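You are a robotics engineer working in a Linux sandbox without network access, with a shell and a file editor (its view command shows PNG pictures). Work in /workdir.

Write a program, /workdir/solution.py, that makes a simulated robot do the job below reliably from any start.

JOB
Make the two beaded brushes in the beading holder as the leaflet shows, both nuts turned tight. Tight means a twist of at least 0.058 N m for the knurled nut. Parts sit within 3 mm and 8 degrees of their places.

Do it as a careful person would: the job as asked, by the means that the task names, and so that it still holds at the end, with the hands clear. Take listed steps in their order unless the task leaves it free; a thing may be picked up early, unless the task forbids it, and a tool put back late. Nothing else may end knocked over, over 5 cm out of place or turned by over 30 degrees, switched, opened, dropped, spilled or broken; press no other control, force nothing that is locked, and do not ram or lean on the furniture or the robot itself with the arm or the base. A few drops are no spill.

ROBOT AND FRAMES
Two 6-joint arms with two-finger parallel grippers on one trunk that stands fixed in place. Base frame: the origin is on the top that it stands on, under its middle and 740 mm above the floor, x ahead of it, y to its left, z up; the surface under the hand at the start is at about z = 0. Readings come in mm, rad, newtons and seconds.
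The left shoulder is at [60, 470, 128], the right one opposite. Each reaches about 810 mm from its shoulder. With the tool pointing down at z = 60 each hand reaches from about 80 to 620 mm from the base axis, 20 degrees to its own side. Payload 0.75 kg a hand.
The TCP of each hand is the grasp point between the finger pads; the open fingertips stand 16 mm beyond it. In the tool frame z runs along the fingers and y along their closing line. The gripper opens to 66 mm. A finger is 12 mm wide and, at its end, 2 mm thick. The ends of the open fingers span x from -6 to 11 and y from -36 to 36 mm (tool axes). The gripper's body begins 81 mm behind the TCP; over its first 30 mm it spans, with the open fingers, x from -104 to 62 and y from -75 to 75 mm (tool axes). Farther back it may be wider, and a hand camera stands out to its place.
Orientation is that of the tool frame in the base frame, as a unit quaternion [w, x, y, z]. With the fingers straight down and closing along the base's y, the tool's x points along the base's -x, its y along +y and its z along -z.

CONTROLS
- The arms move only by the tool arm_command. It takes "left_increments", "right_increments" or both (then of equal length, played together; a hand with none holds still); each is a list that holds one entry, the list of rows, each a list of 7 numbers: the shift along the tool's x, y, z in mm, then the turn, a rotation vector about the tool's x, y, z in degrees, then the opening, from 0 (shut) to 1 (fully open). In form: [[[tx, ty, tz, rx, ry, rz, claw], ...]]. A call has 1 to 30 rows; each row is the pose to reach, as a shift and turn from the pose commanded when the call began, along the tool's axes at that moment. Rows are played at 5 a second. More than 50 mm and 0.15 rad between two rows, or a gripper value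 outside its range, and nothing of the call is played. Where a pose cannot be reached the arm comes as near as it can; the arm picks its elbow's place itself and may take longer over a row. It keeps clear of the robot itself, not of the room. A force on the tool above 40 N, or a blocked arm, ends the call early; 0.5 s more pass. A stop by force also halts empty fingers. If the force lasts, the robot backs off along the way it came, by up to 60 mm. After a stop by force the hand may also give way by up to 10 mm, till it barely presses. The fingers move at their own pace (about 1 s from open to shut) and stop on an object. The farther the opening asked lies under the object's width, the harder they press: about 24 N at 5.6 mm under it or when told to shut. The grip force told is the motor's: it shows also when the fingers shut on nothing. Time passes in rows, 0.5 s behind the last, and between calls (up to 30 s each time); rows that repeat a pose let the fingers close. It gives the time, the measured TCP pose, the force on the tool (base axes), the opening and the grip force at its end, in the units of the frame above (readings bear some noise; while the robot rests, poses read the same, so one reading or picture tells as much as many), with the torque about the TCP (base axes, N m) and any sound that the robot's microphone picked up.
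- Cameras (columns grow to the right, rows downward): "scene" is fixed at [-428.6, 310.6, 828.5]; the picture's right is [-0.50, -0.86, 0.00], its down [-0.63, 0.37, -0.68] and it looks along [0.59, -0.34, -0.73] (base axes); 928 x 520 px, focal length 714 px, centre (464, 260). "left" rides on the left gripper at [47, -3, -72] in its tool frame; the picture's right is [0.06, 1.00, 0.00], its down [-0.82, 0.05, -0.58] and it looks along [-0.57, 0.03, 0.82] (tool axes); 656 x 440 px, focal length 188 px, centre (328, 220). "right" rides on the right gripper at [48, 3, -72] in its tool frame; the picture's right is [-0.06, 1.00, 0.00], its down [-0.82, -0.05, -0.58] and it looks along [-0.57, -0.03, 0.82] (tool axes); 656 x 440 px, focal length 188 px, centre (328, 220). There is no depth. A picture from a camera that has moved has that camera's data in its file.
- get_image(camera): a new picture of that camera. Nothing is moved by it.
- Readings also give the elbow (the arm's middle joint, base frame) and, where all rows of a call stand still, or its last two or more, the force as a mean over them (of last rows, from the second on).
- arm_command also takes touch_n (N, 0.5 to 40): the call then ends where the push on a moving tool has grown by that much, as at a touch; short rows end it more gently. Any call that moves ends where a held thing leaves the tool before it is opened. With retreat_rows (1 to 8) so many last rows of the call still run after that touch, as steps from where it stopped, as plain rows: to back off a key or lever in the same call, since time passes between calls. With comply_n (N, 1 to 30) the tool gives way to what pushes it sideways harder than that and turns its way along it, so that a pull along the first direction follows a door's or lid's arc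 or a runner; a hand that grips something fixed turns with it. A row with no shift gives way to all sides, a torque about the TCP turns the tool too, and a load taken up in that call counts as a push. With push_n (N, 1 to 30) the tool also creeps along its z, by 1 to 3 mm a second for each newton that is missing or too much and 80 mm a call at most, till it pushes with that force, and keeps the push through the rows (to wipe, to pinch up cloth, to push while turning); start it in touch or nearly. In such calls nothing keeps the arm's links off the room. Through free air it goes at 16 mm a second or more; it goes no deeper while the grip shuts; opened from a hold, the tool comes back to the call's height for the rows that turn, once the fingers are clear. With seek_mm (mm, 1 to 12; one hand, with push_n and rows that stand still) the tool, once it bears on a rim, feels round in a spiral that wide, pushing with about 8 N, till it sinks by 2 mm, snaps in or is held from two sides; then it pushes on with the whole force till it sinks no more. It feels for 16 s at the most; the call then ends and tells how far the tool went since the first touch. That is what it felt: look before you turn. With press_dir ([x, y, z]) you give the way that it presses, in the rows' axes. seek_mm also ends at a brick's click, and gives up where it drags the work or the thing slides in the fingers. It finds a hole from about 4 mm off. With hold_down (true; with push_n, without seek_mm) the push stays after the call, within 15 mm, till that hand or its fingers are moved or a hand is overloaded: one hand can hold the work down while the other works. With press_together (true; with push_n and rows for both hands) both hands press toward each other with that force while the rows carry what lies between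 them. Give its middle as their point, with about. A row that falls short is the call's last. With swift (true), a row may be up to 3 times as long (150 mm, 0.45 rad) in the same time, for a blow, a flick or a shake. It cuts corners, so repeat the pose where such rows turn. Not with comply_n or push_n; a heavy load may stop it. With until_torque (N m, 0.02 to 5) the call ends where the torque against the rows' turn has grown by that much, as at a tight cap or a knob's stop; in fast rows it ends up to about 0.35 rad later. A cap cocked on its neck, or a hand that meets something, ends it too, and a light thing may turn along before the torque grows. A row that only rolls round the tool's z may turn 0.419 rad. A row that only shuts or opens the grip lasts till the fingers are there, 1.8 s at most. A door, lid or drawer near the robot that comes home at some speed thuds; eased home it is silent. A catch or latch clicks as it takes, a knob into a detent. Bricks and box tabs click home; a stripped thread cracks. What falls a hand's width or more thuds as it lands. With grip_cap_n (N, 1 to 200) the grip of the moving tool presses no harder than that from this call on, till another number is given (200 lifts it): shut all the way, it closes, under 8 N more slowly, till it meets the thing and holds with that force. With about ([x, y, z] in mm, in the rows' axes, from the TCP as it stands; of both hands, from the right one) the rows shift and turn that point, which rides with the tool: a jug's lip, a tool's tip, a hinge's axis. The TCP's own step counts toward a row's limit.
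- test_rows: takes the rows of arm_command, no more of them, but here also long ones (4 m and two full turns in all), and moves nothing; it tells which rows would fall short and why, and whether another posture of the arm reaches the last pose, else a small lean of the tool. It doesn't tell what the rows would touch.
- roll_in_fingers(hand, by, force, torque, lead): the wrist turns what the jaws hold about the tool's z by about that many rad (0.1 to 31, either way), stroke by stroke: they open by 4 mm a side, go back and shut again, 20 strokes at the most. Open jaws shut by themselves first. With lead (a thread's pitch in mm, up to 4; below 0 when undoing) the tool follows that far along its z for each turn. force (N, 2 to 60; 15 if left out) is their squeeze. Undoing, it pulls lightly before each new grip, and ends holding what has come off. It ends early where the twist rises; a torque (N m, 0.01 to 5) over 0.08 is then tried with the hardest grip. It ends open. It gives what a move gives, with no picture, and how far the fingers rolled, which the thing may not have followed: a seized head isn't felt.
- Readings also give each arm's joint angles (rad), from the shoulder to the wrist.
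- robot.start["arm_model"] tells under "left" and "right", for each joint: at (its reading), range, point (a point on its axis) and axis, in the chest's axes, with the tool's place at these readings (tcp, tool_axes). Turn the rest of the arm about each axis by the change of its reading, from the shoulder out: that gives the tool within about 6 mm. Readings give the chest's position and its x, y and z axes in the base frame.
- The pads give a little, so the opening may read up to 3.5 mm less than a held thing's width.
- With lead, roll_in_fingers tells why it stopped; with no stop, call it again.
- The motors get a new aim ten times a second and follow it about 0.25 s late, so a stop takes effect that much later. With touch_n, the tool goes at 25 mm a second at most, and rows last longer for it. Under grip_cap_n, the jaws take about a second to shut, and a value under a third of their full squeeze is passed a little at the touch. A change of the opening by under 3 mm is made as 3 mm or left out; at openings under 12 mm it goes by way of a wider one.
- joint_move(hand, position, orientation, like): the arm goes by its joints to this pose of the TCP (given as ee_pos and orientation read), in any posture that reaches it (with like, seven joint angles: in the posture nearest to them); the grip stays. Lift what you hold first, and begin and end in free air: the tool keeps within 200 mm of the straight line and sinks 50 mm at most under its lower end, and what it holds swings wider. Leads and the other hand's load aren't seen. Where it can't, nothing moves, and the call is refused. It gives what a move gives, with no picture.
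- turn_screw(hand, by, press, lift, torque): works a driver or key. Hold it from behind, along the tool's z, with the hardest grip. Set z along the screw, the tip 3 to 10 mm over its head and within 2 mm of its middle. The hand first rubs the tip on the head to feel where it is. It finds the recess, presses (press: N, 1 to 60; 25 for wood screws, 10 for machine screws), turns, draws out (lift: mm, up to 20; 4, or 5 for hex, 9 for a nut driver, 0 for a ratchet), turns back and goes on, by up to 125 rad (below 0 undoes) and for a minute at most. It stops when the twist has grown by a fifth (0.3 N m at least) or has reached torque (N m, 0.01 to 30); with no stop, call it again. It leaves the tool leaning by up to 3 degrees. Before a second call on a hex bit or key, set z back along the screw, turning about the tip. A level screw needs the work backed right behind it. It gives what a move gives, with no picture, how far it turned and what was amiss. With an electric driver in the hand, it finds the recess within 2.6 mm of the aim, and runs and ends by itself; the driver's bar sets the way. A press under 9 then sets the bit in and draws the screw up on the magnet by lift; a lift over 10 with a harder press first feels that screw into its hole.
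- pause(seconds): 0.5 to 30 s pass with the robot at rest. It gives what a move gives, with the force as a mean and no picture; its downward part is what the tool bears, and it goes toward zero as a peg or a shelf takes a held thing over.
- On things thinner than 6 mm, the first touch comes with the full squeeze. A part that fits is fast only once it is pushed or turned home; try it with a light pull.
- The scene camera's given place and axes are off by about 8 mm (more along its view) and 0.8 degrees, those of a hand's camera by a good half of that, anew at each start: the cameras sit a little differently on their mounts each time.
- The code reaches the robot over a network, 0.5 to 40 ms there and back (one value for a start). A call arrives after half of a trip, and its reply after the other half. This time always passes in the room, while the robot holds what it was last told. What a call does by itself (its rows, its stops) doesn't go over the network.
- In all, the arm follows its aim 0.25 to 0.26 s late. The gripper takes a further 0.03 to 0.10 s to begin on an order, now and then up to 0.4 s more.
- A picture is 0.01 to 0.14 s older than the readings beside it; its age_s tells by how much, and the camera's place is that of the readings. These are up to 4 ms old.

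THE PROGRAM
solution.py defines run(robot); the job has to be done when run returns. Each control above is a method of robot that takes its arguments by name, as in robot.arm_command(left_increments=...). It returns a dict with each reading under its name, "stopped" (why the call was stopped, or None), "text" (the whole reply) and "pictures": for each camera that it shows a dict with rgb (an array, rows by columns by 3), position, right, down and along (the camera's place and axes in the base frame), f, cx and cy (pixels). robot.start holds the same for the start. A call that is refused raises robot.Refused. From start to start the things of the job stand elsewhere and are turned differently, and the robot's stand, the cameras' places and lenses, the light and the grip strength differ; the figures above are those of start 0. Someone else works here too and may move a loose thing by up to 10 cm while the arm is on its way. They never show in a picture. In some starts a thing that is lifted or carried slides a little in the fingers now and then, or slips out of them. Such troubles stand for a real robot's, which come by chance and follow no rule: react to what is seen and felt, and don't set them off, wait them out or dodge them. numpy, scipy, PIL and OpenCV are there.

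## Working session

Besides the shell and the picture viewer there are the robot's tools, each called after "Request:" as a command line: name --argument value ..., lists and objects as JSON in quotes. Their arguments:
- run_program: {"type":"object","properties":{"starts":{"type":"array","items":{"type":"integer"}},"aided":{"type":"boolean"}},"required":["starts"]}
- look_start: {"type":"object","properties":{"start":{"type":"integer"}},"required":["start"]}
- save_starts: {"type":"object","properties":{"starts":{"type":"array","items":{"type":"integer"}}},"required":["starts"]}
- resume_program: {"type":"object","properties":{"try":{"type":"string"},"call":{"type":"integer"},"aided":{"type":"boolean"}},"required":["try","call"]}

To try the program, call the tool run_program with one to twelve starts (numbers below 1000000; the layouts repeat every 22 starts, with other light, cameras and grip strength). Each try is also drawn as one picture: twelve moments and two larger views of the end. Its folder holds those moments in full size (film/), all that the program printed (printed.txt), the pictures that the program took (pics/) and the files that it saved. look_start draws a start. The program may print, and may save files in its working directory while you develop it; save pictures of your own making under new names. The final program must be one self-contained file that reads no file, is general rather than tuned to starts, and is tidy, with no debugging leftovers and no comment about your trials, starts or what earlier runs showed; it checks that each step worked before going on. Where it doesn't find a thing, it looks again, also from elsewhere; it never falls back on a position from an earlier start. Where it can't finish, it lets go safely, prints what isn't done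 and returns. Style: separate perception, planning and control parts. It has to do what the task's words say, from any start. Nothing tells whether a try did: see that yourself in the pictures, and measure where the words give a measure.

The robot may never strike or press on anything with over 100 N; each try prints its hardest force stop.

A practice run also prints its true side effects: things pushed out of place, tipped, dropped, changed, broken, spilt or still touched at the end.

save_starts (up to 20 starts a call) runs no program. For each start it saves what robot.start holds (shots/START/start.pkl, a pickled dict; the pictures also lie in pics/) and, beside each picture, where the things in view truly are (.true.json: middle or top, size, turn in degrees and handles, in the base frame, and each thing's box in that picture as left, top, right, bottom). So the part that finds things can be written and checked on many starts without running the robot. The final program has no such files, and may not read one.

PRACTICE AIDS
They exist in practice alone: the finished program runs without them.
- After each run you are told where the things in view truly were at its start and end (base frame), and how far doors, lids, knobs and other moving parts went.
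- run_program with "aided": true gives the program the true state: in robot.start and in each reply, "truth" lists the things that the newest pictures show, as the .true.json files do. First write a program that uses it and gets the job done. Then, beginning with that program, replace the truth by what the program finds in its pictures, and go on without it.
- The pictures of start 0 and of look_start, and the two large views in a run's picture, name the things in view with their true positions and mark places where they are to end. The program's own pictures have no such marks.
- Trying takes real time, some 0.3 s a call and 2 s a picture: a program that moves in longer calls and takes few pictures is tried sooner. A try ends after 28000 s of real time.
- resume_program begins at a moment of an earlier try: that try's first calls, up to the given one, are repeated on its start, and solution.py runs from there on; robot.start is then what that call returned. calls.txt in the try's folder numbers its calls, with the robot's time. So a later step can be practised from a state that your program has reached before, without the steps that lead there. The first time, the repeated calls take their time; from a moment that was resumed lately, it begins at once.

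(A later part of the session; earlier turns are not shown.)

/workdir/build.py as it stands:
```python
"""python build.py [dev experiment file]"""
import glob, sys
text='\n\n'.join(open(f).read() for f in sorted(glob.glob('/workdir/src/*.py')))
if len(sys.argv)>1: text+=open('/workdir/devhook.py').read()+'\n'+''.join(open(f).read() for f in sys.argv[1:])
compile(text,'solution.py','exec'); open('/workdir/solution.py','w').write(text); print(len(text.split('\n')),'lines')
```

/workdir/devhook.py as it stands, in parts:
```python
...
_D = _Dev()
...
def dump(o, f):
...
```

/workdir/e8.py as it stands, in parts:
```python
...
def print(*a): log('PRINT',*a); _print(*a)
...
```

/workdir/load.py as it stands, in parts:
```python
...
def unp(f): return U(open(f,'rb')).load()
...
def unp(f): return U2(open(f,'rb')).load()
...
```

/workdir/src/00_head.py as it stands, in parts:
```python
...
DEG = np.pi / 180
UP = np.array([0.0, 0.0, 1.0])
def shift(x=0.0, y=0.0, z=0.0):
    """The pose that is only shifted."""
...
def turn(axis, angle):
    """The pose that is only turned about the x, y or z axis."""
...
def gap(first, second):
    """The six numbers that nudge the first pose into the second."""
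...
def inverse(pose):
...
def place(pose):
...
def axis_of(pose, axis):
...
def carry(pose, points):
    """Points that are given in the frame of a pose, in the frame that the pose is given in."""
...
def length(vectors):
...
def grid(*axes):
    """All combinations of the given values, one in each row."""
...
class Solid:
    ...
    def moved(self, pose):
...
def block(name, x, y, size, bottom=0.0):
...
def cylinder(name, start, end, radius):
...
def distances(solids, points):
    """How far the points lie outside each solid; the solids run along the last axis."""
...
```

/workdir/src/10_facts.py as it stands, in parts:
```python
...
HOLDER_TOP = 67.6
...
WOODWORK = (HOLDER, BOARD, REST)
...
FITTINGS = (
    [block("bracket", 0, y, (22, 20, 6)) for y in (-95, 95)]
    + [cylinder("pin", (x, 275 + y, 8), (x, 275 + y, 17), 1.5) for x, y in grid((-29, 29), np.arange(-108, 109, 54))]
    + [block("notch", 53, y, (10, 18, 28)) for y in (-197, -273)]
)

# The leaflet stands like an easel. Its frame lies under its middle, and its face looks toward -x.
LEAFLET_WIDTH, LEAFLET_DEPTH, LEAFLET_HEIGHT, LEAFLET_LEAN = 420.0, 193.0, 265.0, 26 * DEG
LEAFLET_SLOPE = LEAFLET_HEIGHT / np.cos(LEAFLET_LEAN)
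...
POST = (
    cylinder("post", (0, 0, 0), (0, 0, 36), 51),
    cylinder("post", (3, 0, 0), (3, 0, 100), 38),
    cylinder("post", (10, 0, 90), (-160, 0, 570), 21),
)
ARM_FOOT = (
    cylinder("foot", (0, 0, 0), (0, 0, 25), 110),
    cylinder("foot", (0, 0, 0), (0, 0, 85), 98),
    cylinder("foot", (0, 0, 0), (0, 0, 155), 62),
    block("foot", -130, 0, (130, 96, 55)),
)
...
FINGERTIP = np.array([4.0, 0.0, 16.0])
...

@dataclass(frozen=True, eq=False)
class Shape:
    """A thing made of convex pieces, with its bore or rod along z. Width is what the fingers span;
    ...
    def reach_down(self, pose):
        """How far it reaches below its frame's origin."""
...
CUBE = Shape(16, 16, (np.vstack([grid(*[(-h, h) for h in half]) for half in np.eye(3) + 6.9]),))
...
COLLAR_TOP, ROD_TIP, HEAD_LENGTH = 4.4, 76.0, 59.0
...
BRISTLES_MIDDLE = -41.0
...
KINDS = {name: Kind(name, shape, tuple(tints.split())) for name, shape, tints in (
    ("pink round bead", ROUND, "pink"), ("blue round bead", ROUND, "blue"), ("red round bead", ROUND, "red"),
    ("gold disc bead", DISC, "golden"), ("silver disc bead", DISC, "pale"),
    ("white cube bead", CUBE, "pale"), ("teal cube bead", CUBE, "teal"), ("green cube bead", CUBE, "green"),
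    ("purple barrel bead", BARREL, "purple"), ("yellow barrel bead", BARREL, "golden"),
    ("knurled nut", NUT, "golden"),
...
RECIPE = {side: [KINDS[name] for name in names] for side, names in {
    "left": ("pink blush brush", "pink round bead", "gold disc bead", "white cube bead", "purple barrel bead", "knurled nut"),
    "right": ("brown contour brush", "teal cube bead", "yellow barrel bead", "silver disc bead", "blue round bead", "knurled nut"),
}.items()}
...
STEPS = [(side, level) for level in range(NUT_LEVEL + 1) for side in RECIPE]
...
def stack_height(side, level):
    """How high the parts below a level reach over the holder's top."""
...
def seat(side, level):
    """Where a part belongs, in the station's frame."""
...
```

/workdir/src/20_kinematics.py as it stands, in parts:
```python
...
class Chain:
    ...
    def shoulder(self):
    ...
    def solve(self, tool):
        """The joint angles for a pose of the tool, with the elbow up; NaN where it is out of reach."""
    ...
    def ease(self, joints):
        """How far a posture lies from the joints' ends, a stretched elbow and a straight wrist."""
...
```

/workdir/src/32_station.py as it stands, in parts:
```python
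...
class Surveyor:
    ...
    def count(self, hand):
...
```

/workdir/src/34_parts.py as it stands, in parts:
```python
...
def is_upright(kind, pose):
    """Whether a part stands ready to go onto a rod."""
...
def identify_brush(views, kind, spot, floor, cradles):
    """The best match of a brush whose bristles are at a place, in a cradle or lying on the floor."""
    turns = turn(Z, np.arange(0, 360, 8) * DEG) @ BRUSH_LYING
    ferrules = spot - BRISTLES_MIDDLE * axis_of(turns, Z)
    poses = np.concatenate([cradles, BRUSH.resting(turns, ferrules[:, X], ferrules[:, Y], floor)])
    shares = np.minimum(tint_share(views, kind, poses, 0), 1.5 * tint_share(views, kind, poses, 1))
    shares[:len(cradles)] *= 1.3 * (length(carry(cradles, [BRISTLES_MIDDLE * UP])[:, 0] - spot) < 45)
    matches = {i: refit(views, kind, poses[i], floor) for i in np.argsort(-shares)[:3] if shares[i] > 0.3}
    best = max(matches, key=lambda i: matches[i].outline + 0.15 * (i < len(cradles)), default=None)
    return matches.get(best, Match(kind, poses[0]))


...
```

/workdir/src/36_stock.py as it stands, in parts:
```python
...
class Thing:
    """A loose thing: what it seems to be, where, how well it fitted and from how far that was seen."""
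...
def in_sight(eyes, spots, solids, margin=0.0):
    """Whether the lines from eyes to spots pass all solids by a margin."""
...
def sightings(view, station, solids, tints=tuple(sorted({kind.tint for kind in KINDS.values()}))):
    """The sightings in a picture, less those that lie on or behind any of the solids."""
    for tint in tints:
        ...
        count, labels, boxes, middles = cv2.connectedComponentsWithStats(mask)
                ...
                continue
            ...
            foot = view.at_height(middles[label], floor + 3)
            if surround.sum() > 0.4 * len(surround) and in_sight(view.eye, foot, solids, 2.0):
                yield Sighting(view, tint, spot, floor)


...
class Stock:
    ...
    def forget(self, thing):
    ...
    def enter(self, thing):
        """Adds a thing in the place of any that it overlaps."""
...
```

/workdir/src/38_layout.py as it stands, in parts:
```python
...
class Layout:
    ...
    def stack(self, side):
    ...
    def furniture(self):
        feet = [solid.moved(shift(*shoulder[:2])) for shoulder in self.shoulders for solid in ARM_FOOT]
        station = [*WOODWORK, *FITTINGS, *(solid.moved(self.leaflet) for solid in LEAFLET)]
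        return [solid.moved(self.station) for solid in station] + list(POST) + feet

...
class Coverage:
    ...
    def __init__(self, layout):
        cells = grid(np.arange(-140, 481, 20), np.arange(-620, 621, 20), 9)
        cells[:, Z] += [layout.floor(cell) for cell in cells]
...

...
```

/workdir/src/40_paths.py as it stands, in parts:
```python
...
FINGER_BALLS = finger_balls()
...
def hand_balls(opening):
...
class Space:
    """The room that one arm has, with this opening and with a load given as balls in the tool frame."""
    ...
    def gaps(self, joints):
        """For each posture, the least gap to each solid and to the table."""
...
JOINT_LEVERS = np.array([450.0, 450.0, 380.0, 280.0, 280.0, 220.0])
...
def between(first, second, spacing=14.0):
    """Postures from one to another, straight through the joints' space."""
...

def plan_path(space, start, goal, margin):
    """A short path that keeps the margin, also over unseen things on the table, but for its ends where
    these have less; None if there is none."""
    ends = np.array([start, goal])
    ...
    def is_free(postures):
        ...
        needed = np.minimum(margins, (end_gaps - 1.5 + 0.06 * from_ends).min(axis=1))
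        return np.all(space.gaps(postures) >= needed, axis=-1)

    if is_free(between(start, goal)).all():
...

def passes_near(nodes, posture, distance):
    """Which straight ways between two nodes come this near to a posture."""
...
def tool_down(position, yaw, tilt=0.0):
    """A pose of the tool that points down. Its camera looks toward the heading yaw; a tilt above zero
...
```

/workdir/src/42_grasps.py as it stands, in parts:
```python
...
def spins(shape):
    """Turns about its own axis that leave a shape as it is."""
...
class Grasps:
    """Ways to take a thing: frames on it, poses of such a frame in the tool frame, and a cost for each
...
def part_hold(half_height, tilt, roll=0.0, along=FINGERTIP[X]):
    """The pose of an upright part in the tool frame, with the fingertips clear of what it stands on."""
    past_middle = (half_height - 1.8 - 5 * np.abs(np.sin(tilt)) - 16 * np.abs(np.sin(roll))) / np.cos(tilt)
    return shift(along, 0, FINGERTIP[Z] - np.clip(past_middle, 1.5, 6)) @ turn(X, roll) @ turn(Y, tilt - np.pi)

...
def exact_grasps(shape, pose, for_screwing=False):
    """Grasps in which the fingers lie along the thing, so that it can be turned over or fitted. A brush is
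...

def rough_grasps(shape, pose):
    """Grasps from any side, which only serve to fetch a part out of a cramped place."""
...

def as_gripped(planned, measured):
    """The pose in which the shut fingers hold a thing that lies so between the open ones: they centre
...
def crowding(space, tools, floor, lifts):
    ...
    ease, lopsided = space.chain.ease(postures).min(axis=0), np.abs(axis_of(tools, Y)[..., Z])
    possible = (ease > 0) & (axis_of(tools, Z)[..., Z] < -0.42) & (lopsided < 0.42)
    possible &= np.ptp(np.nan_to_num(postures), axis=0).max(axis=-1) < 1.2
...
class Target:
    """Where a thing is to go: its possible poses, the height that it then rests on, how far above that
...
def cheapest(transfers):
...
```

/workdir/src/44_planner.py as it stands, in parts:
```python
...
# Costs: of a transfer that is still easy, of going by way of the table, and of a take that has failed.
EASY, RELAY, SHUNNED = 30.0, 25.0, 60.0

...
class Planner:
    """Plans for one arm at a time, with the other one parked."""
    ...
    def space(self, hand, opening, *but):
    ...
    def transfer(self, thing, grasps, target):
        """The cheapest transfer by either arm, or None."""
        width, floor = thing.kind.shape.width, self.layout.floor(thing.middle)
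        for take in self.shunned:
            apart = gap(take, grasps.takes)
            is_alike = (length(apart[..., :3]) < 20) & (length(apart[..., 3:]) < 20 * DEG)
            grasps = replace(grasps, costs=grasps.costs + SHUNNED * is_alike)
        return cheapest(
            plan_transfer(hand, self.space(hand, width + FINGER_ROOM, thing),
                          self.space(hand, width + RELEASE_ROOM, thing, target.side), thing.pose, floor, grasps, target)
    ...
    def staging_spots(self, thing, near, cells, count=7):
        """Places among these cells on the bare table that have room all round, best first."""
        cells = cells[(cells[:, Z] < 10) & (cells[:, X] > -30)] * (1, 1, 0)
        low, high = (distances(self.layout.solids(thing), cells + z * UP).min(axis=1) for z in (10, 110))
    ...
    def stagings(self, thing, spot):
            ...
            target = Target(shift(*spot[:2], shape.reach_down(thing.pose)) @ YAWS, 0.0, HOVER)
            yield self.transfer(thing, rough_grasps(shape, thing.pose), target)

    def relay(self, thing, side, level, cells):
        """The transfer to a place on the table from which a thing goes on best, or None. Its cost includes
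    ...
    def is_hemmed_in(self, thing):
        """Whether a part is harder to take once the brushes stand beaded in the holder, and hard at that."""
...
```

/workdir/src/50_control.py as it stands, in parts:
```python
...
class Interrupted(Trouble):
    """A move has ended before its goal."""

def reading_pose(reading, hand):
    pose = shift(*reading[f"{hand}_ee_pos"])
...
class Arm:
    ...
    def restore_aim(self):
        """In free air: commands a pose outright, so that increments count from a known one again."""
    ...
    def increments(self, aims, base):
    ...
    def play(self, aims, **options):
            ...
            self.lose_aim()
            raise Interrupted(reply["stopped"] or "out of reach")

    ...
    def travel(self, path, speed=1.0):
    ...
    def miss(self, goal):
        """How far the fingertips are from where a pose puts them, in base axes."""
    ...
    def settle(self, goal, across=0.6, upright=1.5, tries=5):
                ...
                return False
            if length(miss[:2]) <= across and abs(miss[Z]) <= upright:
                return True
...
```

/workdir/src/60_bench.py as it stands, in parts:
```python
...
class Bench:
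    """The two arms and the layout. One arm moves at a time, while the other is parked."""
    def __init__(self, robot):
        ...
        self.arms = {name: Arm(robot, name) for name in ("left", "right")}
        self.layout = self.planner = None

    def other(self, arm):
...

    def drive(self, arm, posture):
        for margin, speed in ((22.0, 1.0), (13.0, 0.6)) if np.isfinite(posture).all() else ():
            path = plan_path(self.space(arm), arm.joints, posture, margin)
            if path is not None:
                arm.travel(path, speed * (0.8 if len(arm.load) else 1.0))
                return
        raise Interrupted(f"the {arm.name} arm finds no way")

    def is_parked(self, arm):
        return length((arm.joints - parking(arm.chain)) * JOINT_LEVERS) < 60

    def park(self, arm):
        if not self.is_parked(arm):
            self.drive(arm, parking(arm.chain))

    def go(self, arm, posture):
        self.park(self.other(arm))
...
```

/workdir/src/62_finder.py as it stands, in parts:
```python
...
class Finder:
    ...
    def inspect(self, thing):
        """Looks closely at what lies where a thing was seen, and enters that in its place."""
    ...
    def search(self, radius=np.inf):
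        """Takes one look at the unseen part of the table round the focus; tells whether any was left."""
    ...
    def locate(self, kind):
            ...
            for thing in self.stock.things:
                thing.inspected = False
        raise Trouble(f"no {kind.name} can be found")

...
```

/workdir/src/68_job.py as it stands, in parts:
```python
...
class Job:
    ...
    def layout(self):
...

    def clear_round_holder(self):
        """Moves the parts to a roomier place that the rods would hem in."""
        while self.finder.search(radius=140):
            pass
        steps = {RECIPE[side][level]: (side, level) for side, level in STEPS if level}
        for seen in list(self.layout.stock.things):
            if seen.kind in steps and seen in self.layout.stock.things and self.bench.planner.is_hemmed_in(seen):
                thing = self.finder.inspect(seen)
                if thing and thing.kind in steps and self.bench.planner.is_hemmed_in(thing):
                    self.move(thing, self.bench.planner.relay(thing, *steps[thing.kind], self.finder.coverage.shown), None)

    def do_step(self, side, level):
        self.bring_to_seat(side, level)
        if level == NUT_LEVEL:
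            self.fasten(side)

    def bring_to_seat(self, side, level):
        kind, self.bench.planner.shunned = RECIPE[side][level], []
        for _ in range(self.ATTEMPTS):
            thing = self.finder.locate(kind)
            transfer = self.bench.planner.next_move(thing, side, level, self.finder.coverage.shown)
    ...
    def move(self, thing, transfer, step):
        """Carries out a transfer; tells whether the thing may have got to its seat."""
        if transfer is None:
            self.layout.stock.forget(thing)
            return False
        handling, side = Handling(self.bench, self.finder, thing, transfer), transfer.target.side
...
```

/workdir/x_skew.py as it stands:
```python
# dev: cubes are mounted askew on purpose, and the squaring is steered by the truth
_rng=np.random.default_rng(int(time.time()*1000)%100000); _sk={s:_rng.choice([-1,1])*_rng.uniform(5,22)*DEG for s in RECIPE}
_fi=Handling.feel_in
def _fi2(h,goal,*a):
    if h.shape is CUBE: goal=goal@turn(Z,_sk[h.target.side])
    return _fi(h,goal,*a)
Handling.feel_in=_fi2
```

```bash
cd /workdir && cat > x_self.py <<'E'
LIMIT=2400
def dev_main(robot):
    b=Bench(robot); arm=b.arms['right']; ch=arm.chain; rng=np.random.default_rng(1)
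    feet=[s.moved(shift(*a.chain.shoulder[:2])) for a in b.arms.values() for s in ARM_FOOT]
    q0=ch.solve(tool_down(np.array([200.,-300,230]),0.8)); arm.restore_aim(); arm.opening=31.
    arm.travel(np.array([arm.joints,q0])); sp=Space(ch,feet+list(POST),31.); out=[]
    for it in range(40000):
        if len(out)>=900: break
        if len(out)%3: r,a=rng.uniform(120,215),rng.uniform(-40,140)*DEG; p=np.array([60+r*np.cos(a),-470+r*np.sin(a),18])
        else: r,a=rng.uniform(65,150),rng.uniform(-150,30)*DEG; p=np.array([r*np.cos(a),r*np.sin(a),18])
        T=tool_down(p,rng.uniform(0,6.28),rng.choice([0,0,1,1,1])*rng.uniform(-50,50)*DEG)@turn(X,rng.choice([0,0,0,1])*rng.uniform(-25,25)*DEG)
        q=ch.solve(shift(z=np.array([120,42,0.]))@T)
        if not ch.ease(q).min()>0 or np.ptp(q,axis=0).max()>1.2: continue
        g=sp.gaps(q)[:,:-1].min(axis=1)
        if not 1<g[2]<45 or g[:2].min()<5: continue
        rows=np.vstack([np.linspace(arm.aim,q[0],8)[1:],q[1:]])
        try: t=robot.test_rows(**arm.increments(rows,arm.aim))['text']
        except robot.Refused as e: t='REFUSED '+str(e)
        out.append((T,q[2],g[2],t))
    dump((out,ch),'self.pkl'); _D.calls=[]
E
python build.py x_self.py
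```

```text
2938 lines
```

Request:
run_program --starts '[0]' --aided true

```text
start 0: the program ran to its end; ended at 31 s after 902 calls; force stops 0; side effects: none; picture: runs/025_start0/film.png
truly, at the start (base frame, mm): pink blush brush middle [172.0, -247.0, 26.0], turned -90.0 degrees; pink round bead middle [213.0, -39.0, 9.0], turned -92.0 degrees; gold disc bead middle [253.0, 192.0, 5.0], turned 103.0 degrees; white cube bead middle [64.0, -141.0, 8.0], turned 88.0 degrees; purple barrel bead middle [367.0, 172.0, 10.0], turned -59.0 degrees; brown contour brush middle [172.0, -323.0, 26.0], turned -90.0 degrees; teal cube bead middle [298.0, 176.0, 8.0], turned 51.0 degrees; silver disc bead middle [-12.0, 121.0, 5.0], turned 42.0 degrees; blue round bead middle [288.0, 313.0, 9.0], turned -13.0 degrees; knurled nut middle [318.0, -396.0, 9.0], turned 157.0 degrees; knurled nut middle [233.0, -132.0, 9.0], turned 160.0 degrees; leaflet middle [402.0, -133.0, 133.0], turned -77.0 degrees; green cube bead middle [194.0, 171.0, 16.0], turned -90.0 degrees; red round bead middle [136.0, 225.0, 17.0], turned -90.0 degrees
truly, at the end (base frame, mm): pink blush brush middle [172.0, -247.0, 26.0], turned -90.0 degrees; pink round bead middle [213.0, -39.0, 9.0], turned -92.0 degrees; gold disc bead middle [253.0, 192.0, 5.0], turned 103.0 degrees; white cube bead middle [64.0, -141.0, 8.0], turned 88.0 degrees; purple barrel bead middle [367.0, 172.0, 10.0], turned -59.0 degrees; brown contour brush middle [172.0, -323.0, 26.0], turned -90.0 degrees; teal cube bead middle [298.0, 176.0, 8.0], turned 51.0 degrees; yellow barrel bead middle [59.0, -75.0, 10.0], turned 78.0 degrees; silver disc bead middle [-12.0, 121.0, 5.0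], turned 42.0 degrees; blue round bead middle [288.0, 313.0, 9.0], turned -13.0 degrees; knurled nut middle [318.0, -396.0, 9.0], turned 157.0 degrees; knurled nut middle [233.0, -132.0, 9.0], turned 160.0 degrees; green cube bead middle [194.0, 171.0, 16.0], turned -90.0 degrees; leaflet middle [402.0, -133.0, 133.0], turned -77.0 degrees; red round bead middle [136.0, 225.0, 17.0], turned -90.0 degrees
calls 902 clock 3 real 75
```

```bash
cd /workdir && cat > t43.py <<'E'
from load import *
import re,collections
out,ch=unp('runs/025_start0/self.pkl')
print(collections.Counter(re.sub(r'[-\d.]+','#',t)[:110] for *_,t in out).most_common(6))
T=np.array([o[0] for o in out]); Q=np.array([o[1] for o in out]); g=np.array([o[2] for o in out])
bad=np.array([bool(re.search(r'row 9',t)) and 'body' in t for *_,t in out]); foot=np.arange(len(out))%3>0
for nm,mk in (('foot',foot),('post',~foot)):
    print(nm,[(a,int((mk&(g>a)&(g<=a+5)).sum()),int((bad&mk&(g>a)&(g<=a+5)).sum())) for a in range(0,45,5)])
# capsule along the tool axis against a capsule on the shoulder's axis
best=[]
for z0 in (-40,-60,-80,-100,-120,-140,-160,-180,-200,-220):
  for xo in (-20,-10,0,10):
    P=carry(T,grid(xo,0,np.linspace(z0,-230,8)))
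    for h in (0,40,60,80,100,128,160,200):
        d=length(P-np.stack([np.full(P.shape[:2],60.),np.full(P.shape[:2],-470.),np.clip(P[...,2],0,h)],-1)).min(1)
        e=[(((d<R)!=bad)&foot).sum() for R in range(100,220)]; best.append((min(e),z0,xo,h,100+int(np.argmin(e))))
print(sorted(best)[:8],(bad&foot).sum())
import matplotlib
E
python t43.py
```

```text
[('every row is in reach', 757), ("right hand would fall short: row # (row #: the arm would meet the robot's body; short by # mm and # rad; no cl", 95), ("right hand would fall short: row #, # (row #: the arm would meet the robot's body; short by # mm and # rad; no", 19), ("right hand would fall short: row # (row #: the arm would meet the robot's body; short by # mm and # rad; anoth", 10), ("right hand would fall short: row #, #, #, # (row #: the arm would meet the robot's body; short by # mm and # r", 10), ("right hand would fall short: row #, #, #, #, # (row #: the arm would meet the robot's body; short by # mm and ", 4)]
foot [(0, 122, 59), (5, 80, 24), (10, 71, 11), (15, 69, 3), (20, 69, 2), (25, 50, 2), (30, 55, 0), (35, 42, 0), (40, 42, 0)]
post [(0, 30, 4), (5, 38, 0), (10, 35, 0), (15, 37, 0), (20, 36, 0), (25, 46, 0), (30, 32, 0), (35, 22, 0), (40, 24, 0)]
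[(np.int64(87), -180, -10, 128, 169), (np.int64(87), -180, -10, 160, 159), (np.int64(88), -200, -10, 80, 207), (np.int64(88), -200, -10, 100, 194), (np.int64(88), -180, -10, 60, 207), (np.int64(88), -180, -10, 100, 183), (np.int64(88), -180, -10, 200, 154), (np.int64(88), -160, -10, 60, 194)] 101Traceback (most recent call last):
  File "/workdir/t43.py", line 18, in <module>
    import matplotlib
ModuleNotFoundError: No module named 'matplotlib'
```

```bash
cd /workdir && cat > t43.py <<'E'
from load import *
import re
out,ch=unp('runs/025_start0/self.pkl')
T=np.array([o[0] for o in out]); Q=np.array([o[1] for o in out])
bad=np.array([bool(re.search(r'short: row [\d, ]*9',t)) and 'body' in t for *_,t in out]); foot=np.arange(len(out))%3>0
T,Q,bad=T[foot],Q[foot],bad[foot]; print(bad.sum(),len(bad))
hb=hand_balls(31.); n=2*len(FINGER_BALLS); idx=np.arange(len(hb))
G={'tips':(idx<n)&(hb[:,2]>-20),'roots':(idx<n)&(hb[:,2]<=-20),'carriage':(idx>=n)&(hb[:,2]==-87),'motor':hb[:,2]==-117,'rear':hb[:,0]<-60,'cam':hb[:,2]==-84,'wrist':hb[:,2]<-140}
S={f'cyl{r}_{h}':cylinder('f',(60,-470,0),(60,-470,h),r) for r,h in ((110,25),(98,85),(98,60),(98,105),(62,155),(62,185),(80,120),(80,155))}
S['block']=block('f',-70,-470,(130,96,55))
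for hx,hy,h in ((102,102,80),(102,102,25),(90,90,80),(60,60,150)): S[f'box{hx}_{h}']=block('f',60,-470,(2*hx,2*hy,h))
P=carry(T,hb[:,:3]); D=distances(list(S.values()),P)-hb[:,3][:,None]
F={(g,s):D[:,mk,j].min(1) for g,mk in G.items() for j,s in enumerate(S)}
pred=np.zeros(len(bad),bool)
for it in range(6):
    e,k,th=min(((((pred|(f<th))!=bad)*np.where(bad,1.5,1)).sum(),k,th) for k,f in F.items() for th in range(-20,60))
    pred|=F[k]<th; print(k,th,'missed',(bad&~pred).sum(),'false',(pred&~bad).sum())
rel=place(T)-(60,-470,0); im=np.full((900,900,3),255,np.uint8)
for p,b,t in zip(rel,bad,T):
    u=np.int32((450+2*p[0],650-2*p[1])); cv2.circle(im,u,3,(0,0,255) if b else (0,160,0),-1); cv2.line(im,u,np.int32(u-30*axis_of(t,2)[:2]*(1,-1)),(0,0,255) if b else (0,160,0))
cv2.circle(im,(450,650),220,(0,0,0)); cv2.imwrite('v/a.png',im[180:])
E
python t43.py
```

```text
124 600
('roots', 'cyl62_155') 59 missed 36 false 35
('carriage', 'cyl98_60') 22 missed 21 false 41
('carriage', 'block') 40 missed 13 false 42
('tips', 'cyl110_25') 7 missed 10 false 43
('carriage', 'box102_80') -5 missed 7 false 46
('motor', 'cyl98_60') 58 missed 6 false 46
```

```bash
cd /workdir && cat >> t43.py <<'E'
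R=[]
for r in range(90,135,4):
  for h in (60,80,100,120,140,160):
    for b in (0,30,50):
      for blk in (0,10,20,30):
        d=(distances([cylinder('f',(60,-470,b),(60,-470,h),r),block('f',-70,-470,(130+2*blk,96+2*blk,55+blk))],P)-hb[:,3][:,None]).min((1,2))<2.5
        R.append(((bad&~d).sum()*1.2+(d&~bad).sum(),int((bad&~d).sum()),int((d&~bad).sum()),r,h,b,blk))
for x in sorted(R)[:8]: print(x[1:])
E
python t43.py | tail -8
```

```text
(39, 17, 110, 80, 0, 30)
(39, 17, 110, 80, 30, 30)
(39, 17, 110, 80, 50, 30)
(43, 13, 110, 80, 0, 20)
(43, 13, 110, 80, 30, 20)
(43, 13, 110, 80, 50, 20)
(21, 40, 114, 80, 0, 30)
(23, 39, 114, 80, 30, 30)
```

```bash
cd /workdir && cat > ed.py <<'E'
def sub(f,a,b):
    f='/workdir/src/'+f if '/' not in f and f[0].isdigit() else f
    s=open(f).read(); assert s.count(a)==1,(f,a,s.count(a)); open(f,'w').write(s.replace(a,b))
def cut(f,a,b,new):
    f='/workdir/src/'+f if '/' not in f and f[0].isdigit() else f
    s=open(f).read(); i=s.index(a); j=s.index(b,i) if b else len(s); open(f,'w').write(s[:i]+new+s[j:])
E
python - <<'E'
from ed import *
sub('10_facts.py','''
# The leaflet stands like''','''
# Round the station: the part of the table that the parts lie on, and a fence that keeps the arms off the room.
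WORK_X, WORK_Y = (-300, 340), (-560, 640)
FENCE = [block("fence", 0, y, (2000, 60, 1200)) for y in (-830, 830)] + [block("fence", 600, 0, (60, 2000, 1200))]

# The leaflet stands like''')
sub('38_layout.py','station = [*WOODWORK, *FITTINGS, *(solid','station = [*WOODWORK, *FITTINGS, *FENCE, *(solid')
sub('38_layout.py','cells = grid(np.arange(-140, 481, 20), np.arange(-620, 621, 20), 9)','cells = carry(layout.station, grid(np.arange(*WORK_X, 20), np.arange(*WORK_Y, 20), 9))')
sub('44_planner.py','''        cells = cells[(cells[:, Z] < 10) & (cells[:, X] > -30)] * (1, 1, 0)''','''        cells = cells[(cells[:, Z] < 10) & in_work_area(self.layout.station, cells, 100)] * (1, 1, 0)''')
sub('36_stock.py','''@dataclass
class Sighting:''','''def in_work_area(station, spots, margin=0.0):
    local, (low, high) = carry(inverse(station), np.atleast_2d(spots))[:, :2], np.transpose([WORK_X, WORK_Y])
    return np.all((local > low + margin) & (local < high - margin), axis=1)


@dataclass
class Sighting:''')
sub('36_stock.py','''            if surround.sum() > 0.4 * len(surround) and in_sight(view.eye, foot, solids, 2.0):''','''            if surround.sum() > 0.4 * len(surround) and in_work_area(station, spot) and in_sight(view.eye, foot, solids, 2.0):''')
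sub('34_parts.py','''    shares[:len(cradles)] *= 1.3 * (length(carry(cradles, [BRISTLES_MIDDLE * UP])[:, 0] - spot) < 45)
''','''    shares[:len(cradles)] *= 1.3 * (length(carry(cradles, [BRISTLES_MIDDLE * UP])[:, 0] - spot) < 45)
    notches = carry(cradles, [55 * UP])[:, 0]
    shares[len(cradles):] *= length((carry(poses[len(cradles):], [55 * UP]) - notches)[..., :2]).min(axis=1) > 16
''')
# blocked moves
sub('40_paths.py','''def plan_path(space, start, goal, margin):
    """A short path that keeps the margin, also over unseen things on the table, but for its ends where
    these have less; None if there is none."""''','''def plan_path(space, start, goal, margin, blocked=()):
    """A short path that keeps the margin, also over unseen things on the table, but for its ends where
    these have less, and that stays away from postures in which the arm was blocked; None if there is none."""''')
sub('40_paths.py','''        return np.all(space.gaps(postures) >= needed, axis=-1)
''','''        free = np.all(space.gaps(postures) >= needed, axis=-1)
        for posture in blocked:
            free &= length((postures - posture) * JOINT_LEVERS) > min(80, length((start - posture) * JOINT_LEVERS) - 1)
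        return free
''')
cut('60_bench.py','    def drive','    def is_parked','''    def drive(self, arm, posture):
        """Takes an arm to a posture. One that meets something on its way goes back and avoids that place."""
        for margin, speed in ((22.0, 1.0), (13.0, 0.6)) if np.isfinite(posture).all() else ():
            path = plan_path(self.space(arm), arm.joints, posture, margin, self.blocked[arm.name])
            if path is None:
                continue
            try:
                arm.travel(path, speed * (0.8 if len(arm.load) else 1.0))
            except Stopped:
                self.blocked[arm.name].append(arm.joints)
                arm.travel(way_back(path, arm.joints), 0.5)
                raise
            return
        raise Interrupted(f"the {arm.name} arm finds no way")

''')
sub('60_bench.py','''        self.layout = self.planner = None
''','''        self.blocked = {name: [] for name in self.arms}
        self.layout = self.planner = None
''')
sub('40_paths.py','''def passes_near(''','''def way_back(path, posture):
    """The path from a posture on or beside a path back to its start."""
    misses = [length((between(a, b) - posture) * JOINT_LEVERS).min() for a, b in zip(path, path[1:])]
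    return np.vstack([posture, path[np.argmin(misses)::-1]])


def passes_near(''')
sub('50_control.py','''def reading_pose(''','''class Stopped(Interrupted):
    """A move has met something."""


def reading_pose(''')
sub('50_control.py','''            raise Interrupted(reply["stopped"] or "out of reach")''','''            raise Stopped(reply["stopped"]) if reply["stopped"] else Interrupted("out of reach")''')
sub('50_control.py','''            if length(miss[:2]) <= across and abs(miss[Z]) <= upright:''','''            if max(length(miss[:2]) / across, abs(miss[Z]) / upright) <= 1 + 0.2 * max(attempt - 1, 0):''')
# cramped grasps
sub('42_grasps.py','''    past_middle = (half_height - 1.8 - 5 * np.abs(np.sin(tilt)) - 16 * np.abs(np.sin(roll))) / np.cos(tilt)
    return shift(along, 0, FINGERTIP[Z] - np.clip(past_middle, 1.5, 6)) @ turn(X, roll) @ turn(Y, tilt - np.pi)''','''    lopsided = np.abs(np.sin(roll))
    past_middle = (half_height - 1.8 - 5 * np.abs(np.sin(tilt)) - 17 * lopsided) / np.cos(tilt)
    return shift(along, 0, FINGERTIP[Z] - np.clip(past_middle, 1.5 - 6 * lopsided, 6)) @ turn(X, roll) @ turn(Y, tilt - np.pi)''')
cut('42_grasps.py','def rough_grasps','def as_gripped','''def rough_grasps(shape, pose, is_wedged=False):
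    """Grasps from any side, which only serve to fetch a part out of a cramped place. For one that is
    wedged in, the hand leans far sideways and takes it near an edge of the fingers."""
    frames = shift(*place(pose)) @ turn(Z, np.arange(0, 360, 5 if is_wedged else 7.5) * DEG)
    spans = np.ptp(carry(inverse(frames) @ pose, shape.corners)[..., Y], axis=-1)
    if is_wedged:
        tilts, rolls, along = grid((0, 5, -5, 12, -12, 25, -25), (22, -22, 30, -30), (1, 8)).T
    else:
        tilts, rolls, along = grid((0, 5, -5, 10, -10, 17, -17, 25, -25, 35, -35, 45, -45), (0, 10, -10), FINGERTIP[X]).T
    costs = (8 + np.abs(tilts) / 5 + np.abs(rolls) / 2)[:, None] + 2.5 * (spans - spans.min())
    return Grasps(frames, part_hold(shape.reach_down(pose), tilts * DEG, rolls * DEG, along), costs)


''')
sub('42_grasps.py','(lopsided < 0.42)','(lopsided < 0.52)')
cut('44_planner.py','        for take in self.shunned:','        return cheapest(\n            plan_transfer','''        for take in self.shunned:
            apart = gap(take, grasps.takes)
            is_alike = length(apart[..., 3:]) < 20 * DEG
            is_parallel = axis_of(grasps.takes, Z) @ axis_of(take, Z) > np.cos(13 * DEG)
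            grasps = replace(grasps, costs=grasps.costs + SHUNNED * (length(apart[..., :3]) < 20) * (1.0 * is_alike + is_parallel))
''')
sub('44_planner.py','EASY, RELAY, SHUNNED = 30.0, 25.0, 60.0','EASY, RELAY, SHUNNED = 30.0, 25.0, 30.0')
sub('44_planner.py','''            yield self.transfer(thing, rough_grasps(shape, thing.pose), target)
''','''            yield (self.transfer(thing, rough_grasps(shape, thing.pose), target)
                   or self.transfer(thing, rough_grasps(shape, thing.pose, is_wedged=True), target))
''')
sub('68_job.py','''            self.layout.stock.forget(thing)
            return False''','''            thing.inspected = False
            return False''')
open('x_skew.py','w').write('''# dev: cubes are mounted askew on purpose
_rng=np.random.default_rng(int(time.time()*1000)%100000); _sk={s:_rng.choice([-1,1])*_rng.uniform(5,22)*DEG for s in RECIPE}
def _direct(p,thing,side,level):
    if thing.kind.shape is not CUBE or not is_upright(thing.kind,thing.pose): return _od(p,thing,side,level)
    t=Target(p.layout.seat(side,level)@turn(Z,_sk[side])@spins(CUBE),HOLDER_TOP+stack_height(side,level),ROD_TIP-stack_height(side,level)+20,side)
    return p.transfer(thing,exact_grasps(CUBE,thing.pose),t)
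_od=Planner.direct; Planner.direct=_direct
''')
E
cat > t44.py <<'E'
from load import *
import time
job,_=unp('runs/024_start14/ck_prep.pkl'); L=job.layout; P=job.bench.planner; L.levels={'left':0,'right':0}
for xy in ((92,1.4),(91,1),(93,2),(88,3)):
    th=Thing(KINDS['yellow barrel bead'],shift(*xy,10),1,140,True); L.stock.enter(th); t=time.time()
    h=P.is_hemmed_in(th); tr=P.relay(th,'right',2,job.finder.coverage.shown)
    print(xy,h,tr and (tr.hand,round(tr.cost),axis_of(tr.take,Z),axis_of(tr.take,X),place(tr.put)),round(time.time()-t,1))
E
python t44.py
```

```text
(92, 1.4) True ('right', 112, array([ 0.14, -0.51, -0.85]), array([-0.97,  0.09, -0.21]), array([ 266.45, -233.8 ,   24.92])) 5.8
(91, 1) True ('right', 110, array([ 0.03, -0.5 , -0.86]), array([ 0.99, -0.09,  0.09]), array([ 262.63, -227.82,   23.74])) 6.1
(93, 2) True ('right', 112, array([ 0.14, -0.51, -0.85]), array([-0.97,  0.09, -0.21]), array([ 266.45, -233.8 ,   24.92])) 5.7
(88, 3) True ('right', 105, array([-0.07, -0.37, -0.93]), array([ 0.98, -0.17, -0.  ]), array([275.73, -51.4 ,  23.14])) 6.2
```

```bash
cd /workdir && python - <<'E'
from ed import *
cut('68_job.py','    def clear_round_holder','    def do_step','''    def clear_round_holder(self):
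        """Moves the parts to a roomier place that the rods would hem in."""
        planner, steps = self.bench.planner, {RECIPE[side][level]: (side, level) for side, level in STEPS if level}
        tries_left = dict.fromkeys(steps, 5)

        def is_due(thing):
            return thing and tries_left.get(thing.kind) and planner.is_hemmed_in(thing)

        while True:
            while self.finder.search(radius=140):
                pass
            seen = next(filter(is_due, self.layout.stock.things), None)
            if seen is None:
                return
            thing = self.finder.inspect(seen)
            if is_due(thing):
                self.move(thing, planner.relay(thing, *steps[thing.kind], self.finder.coverage.shown), None)
            tries_left[seen.kind] -= 1

''')
E
python build.py e8.py x_skew.py
```

```text
3028 lines
```

Request:
run_program --starts '[14,12,19,21]' --aided true

```text
start 14: the program ran to its end; ended at 1028 s after 642 calls; force stops 0; side effects: none; picture: runs/026_start14/film.png
truly, at the start (base frame, mm): pink blush brush middle [128.0, 147.0, 26.0], turned 90.0 degrees; pink round bead middle [327.0, -393.0, 9.0], turned 120.0 degrees; gold disc bead middle [42.0, -73.0, 5.0], turned -105.0 degrees; white cube bead middle [3.0, -193.0, 8.0], turned -47.0 degrees; purple barrel bead middle [338.0, -252.0, 10.0], turned 93.0 degrees; brown contour brush middle [128.0, 223.0, 26.0], turned 90.0 degrees; teal cube bead middle [264.0, -166.0, 8.0], turned -6.0 degrees; silver disc bead middle [285.0, 18.0, 5.0], turned -94.0 degrees; blue round bead middle [43.0, -234.0, 9.0], turned 66.0 degrees; knurled nut middle [129.0, 357.0, 9.0], turned 163.0 degrees; knurled nut middle [11.0, 156.0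, 9.0], turned 114.0 degrees; red round bead middle [164.0, -325.0, 17.0], turned 90.0 degrees; green cube bead middle [106.0, -271.0, 16.0], turned 90.0 degrees
truly, at the end (base frame, mm): pink blush brush middle [134.0, -92.0, 76.0], turned 91.0 degrees; gold disc bead middle [135.0, -92.0, 95.0], turned -125.0 degrees; white cube bead middle [135.0, -92.0, 108.0], turned -89.0 degrees; purple barrel bead middle [135.0, -92.0, 126.0], turned 143.0 degrees; brown contour brush middle [135.0, -7.0, 76.0], turned 90.0 degrees; teal cube bead middle [135.0, -7.0, 80.0], turned -3.0 degrees; silver disc bead middle [135.0, -8.0, 113.0], turned -72.0 degrees; blue round bead middle [136.0, -8.0, 127.0], turned 59.0 degrees; knurled nut middle [134.0, -92.0, 144.0], turned -41.0 degrees; knurled nut middle [135.0, -7.0, 144.0], turned 44.0 degrees; red round bead middle [164.0, -325.0, 17.0], turned 90.0 degrees; green cube bead middle [106.0, -271.0, 16.0], turned 90.0 degrees
Trouble with the yellow barrel bead: the right arm finds no way.
Trouble with the yellow barrel bead: the yellow barrel bead isn't where it was.
Trouble with the yellow barrel bead: the right arm finds no way.
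Trouble with the yellow barrel bead: the yellow barrel bead isn't where it was.
Both brushes are made.
calls 642 clock 1028 real 1045

start 12: the program ran to its end; ended at 850 s after 548 calls; force stops 0; side effects: none; picture: runs/026_start12/film.png
truly, at the start (base frame, mm): pink blush brush middle [172.0, -247.0, 26.0], turned -90.0 degrees; pink round bead middle [243.0, -60.0, 9.0], turned -63.0 degrees; gold disc bead middle [285.0, 380.0, 5.0], turned -151.0 degrees; white cube bead middle [24.0, 212.0, 8.0], turned -102.0 degrees; purple barrel bead middle [210.0, 131.0, 18.0], turned 71.0 degrees; brown contour brush middle [172.0, -323.0, 26.0], turned -90.0 degrees; teal cube bead middle [264.0, 262.0, 8.0], turned -143.0 degrees; yellow barrel bead middle [143.0, 127.0, 18.0], turned -7.0 degrees; silver disc bead middle [248.0, 30.0, 5.0], turned -124.0 degrees; blue round bead middle [333.0, 348.0, 9.0], turned 179.0 degrees; knurled nut middle [-18.0, -192.0, 9.0], turned 90.0 degrees; knurled nut middle [262.0, -127.0, 9.0], turned -24.0 degrees; notebook middle [625.0, -620.0, 7.0], turned -95.0 degrees; red round bead middle [136.0, 225.0, 17.0], turned -90.0 degrees; green cube bead middle [194.0, 171.0, 16.0], turned -90.0 degrees; leaflet middle [439.0, 64.0, 133.0], turned -83.0 degrees
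truly, at the end (base frame, mm): pink blush brush middle [165.0, -7.0, 76.0], turned 87.0 degrees; pink round bead middle [165.0, -7.0, 81.0], turned -56.0 degrees; gold disc bead middle [165.0, -7.0, 95.0], turned 142.0 degrees; white cube bead middle [165.0, -7.0, 108.0], turned -87.0 degrees; purple barrel bead middle [165.0, -7.0, 126.0], turned 64.0 degrees; brown contour brush middle [165.0, -91.0, 76.0], turned -101.0 degrees; teal cube bead middle [165.0, -92.0, 80.0], turned -179.0 degrees; yellow barrel bead middle [165.0, -92.0, 98.0], turned -28.0 degrees; silver disc bead middle [165.0, -92.0, 113.0], turned -139.0 degrees; blue round bead middle [165.0, -92.0, 127.0], turned 118.0 degrees; knurled nut middle [165.0, -7.0, 144.0], turned -38.0 degrees; knurled nut middle [165.0, -91.0, 144.0], turned 143.0 degrees; red round bead middle [136.0, 225.0, 17.0], turned -90.0 degrees; green cube bead middle [194.0, 171.0, 16.0], turned -90.0 degrees; notebook middle [625.0, -620.0, 7.0], turned -95.0 degrees
Trouble with the silver disc bead: the fingers don't get down beside it.
Both brushes are made.
calls 548 clock 850 real 834

start 19: the program ran to its end; ended at 845 s after 542 calls; force stops 0; side effects: none; picture: runs/026_start19/film.png
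truly, at the start (base frame, mm): pink blush brush middle [172.0, -147.0, 26.0], turned -90.0 degrees; pink round bead middle [260.0, 111.0, 9.0], turned 175.0 degrees; gold disc bead middle [279.0, 338.0, 5.0], turned 26.0 degrees; white cube bead middle [272.0, 56.0, 8.0], turned 32.0 degrees; purple barrel bead middle [259.0, 215.0, 10.0], turned 28.0 degrees; brown contour brush middle [172.0, -223.0, 26.0], turned -90.0 degrees; teal cube bead middle [47.0, 276.0, 8.0], turned 66.0 degrees; yellow barrel bead middle [126.0, 263.0, 18.0], turned 27.0 degrees; silver disc bead middle [327.0, 194.0, 5.0], turned 2.0 degrees; blue round bead middle [313.0, 258.0, 9.0], turned -39.0 degrees; knurled nut middle [-7.0, -283.0, 9.0], turned 77.0 degrees; knurled nut middle [42.0, -254.0, 9.0], turned 177.0 degrees; notebook middle [625.0, -520.0, 7.0], turned -95.0 degrees; green cube bead middle [194.0, 271.0, 16.0], turned -90.0 degrees; red round bead middle [136.0, 325.0, 17.0], turned -90.0 degrees; leaflet middle [416.0, -61.0, 133.0], turned -88.0 degrees
truly, at the end (base frame, mm): pink blush brush middle [165.0, 92.0, 76.0], turned 91.0 degrees; pink round bead middle [165.0, 92.0, 81.0], turned 157.0 degrees; gold disc bead middle [165.0, 92.0, 95.0], turned -26.0 degrees; white cube bead middle [164.0, 92.0, 108.0], turned -4.0 degrees; purple barrel bead middle [164.0, 92.0, 126.0], turned 15.0 degrees; brown contour brush middle [166.0, 9.0, 76.0], turned 90.0 degrees; teal cube bead middle [166.0, 9.0, 80.0], turned 87.0 degrees; yellow barrel bead middle [166.0, 8.0, 98.0], turned 32.0 degrees; silver disc bead middle [166.0, 9.0, 113.0], turned -20.0 degrees; blue round bead middle [166.0, 9.0, 127.0], turned -61.0 degrees; knurled nut middle [166.0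, 9.0, 144.0], turned -125.0 degrees; knurled nut middle [165.0, 92.0, 144.0], turned 19.0 degrees; red round bead middle [136.0, 325.0, 17.0], turned -90.0 degrees; green cube bead middle [194.0, 271.0, 16.0], turned -90.0 degrees; notebook middle [625.0, -520.0, 7.0], turned -95.0 degrees; leaflet middle [416.0, -61.0, 133.0], turned -88.0 degrees
Both brushes are made.
calls 542 clock 845 real 847

start 21: the program ran to its end; ended at 1258 s after 745 calls; force stops 0; side effects: none; picture: runs/026_start21/film.png
truly, at the start (base frame, mm): pink blush brush middle [122.0, -247.0, 26.0], turned -90.0 degrees; pink round bead middle [179.0, -53.0, 9.0], turned 3.0 degrees; gold disc bead middle [244.0, -94.0, 5.0], turned -157.0 degrees; white cube bead middle [196.0, 138.0, 8.0], turned -92.0 degrees; purple barrel bead middle [69.0, 47.0, 10.0], turned 71.0 degrees; brown contour brush middle [122.0, -323.0, 26.0], turned -90.0 degrees; teal cube bead middle [143.0, 72.0, 8.0], turned -31.0 degrees; yellow barrel bead middle [176.0, -170.0, 10.0], turned -78.0 degrees; silver disc bead middle [-81.0, 331.0, 5.0], turned -144.0 degrees; blue round bead middle [195.0, 36.0, 9.0], turned 179.0 degrees; knurled nut middle [196.0, -397.0, 9.0], turned 21.0 degrees; knurled nut middle [202.0, -124.0, 9.0], turned -105.0 degrees; leaflet middle [433.0, -25.0, 133.0], turned -101.0 degrees; green cube bead middle [144.0, 171.0, 16.0], turned -90.0 degrees; red round bead middle [86.0, 225.0, 17.0], turned -90.0 degrees
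truly, at the end (base frame, mm): pink blush brush middle [115.0, -8.0, 76.0], turned 89.0 degrees; pink round bead middle [116.0, -9.0, 81.0], turned 10.0 degrees; gold disc bead middle [115.0, -9.0, 95.0], turned -152.0 degrees; white cube bead middle [115.0, -9.0, 108.0], turned 87.0 degrees; purple barrel bead middle [115.0, -9.0, 126.0], turned 73.0 degrees; brown contour brush middle [115.0, -93.0, 76.0], turned 91.0 degrees; teal cube bead middle [116.0, -93.0, 80.0], turned 4.0 degrees; yellow barrel bead middle [115.0, -93.0, 98.0], turned -85.0 degrees; silver disc bead middle [115.0, -93.0, 113.0], turned -10.0 degrees; blue round bead middle [115.0, -93.0, 127.0], turned 172.0 degrees; knurled nut middle [115.0, -8.0, 144.0], turned -124.0 degrees; knurled nut middle [115.0, -93.0, 144.0], turned 123.0 degrees; red round bead middle [86.0, 225.0, 17.0], turned -90.0 degrees; green cube bead middle [144.0, 171.0, 16.0], turned -90.0 degrees; notebook middle [575.0, -620.0, 7.0], turned -95.0 degrees; magnifying glass middle [615.0, 500.0, 9.0], turned -70.0 degrees
Trouble with the knurled nut: the way down isn't free.
Both brushes are made.
calls 745 clock 1258 real 1671
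```

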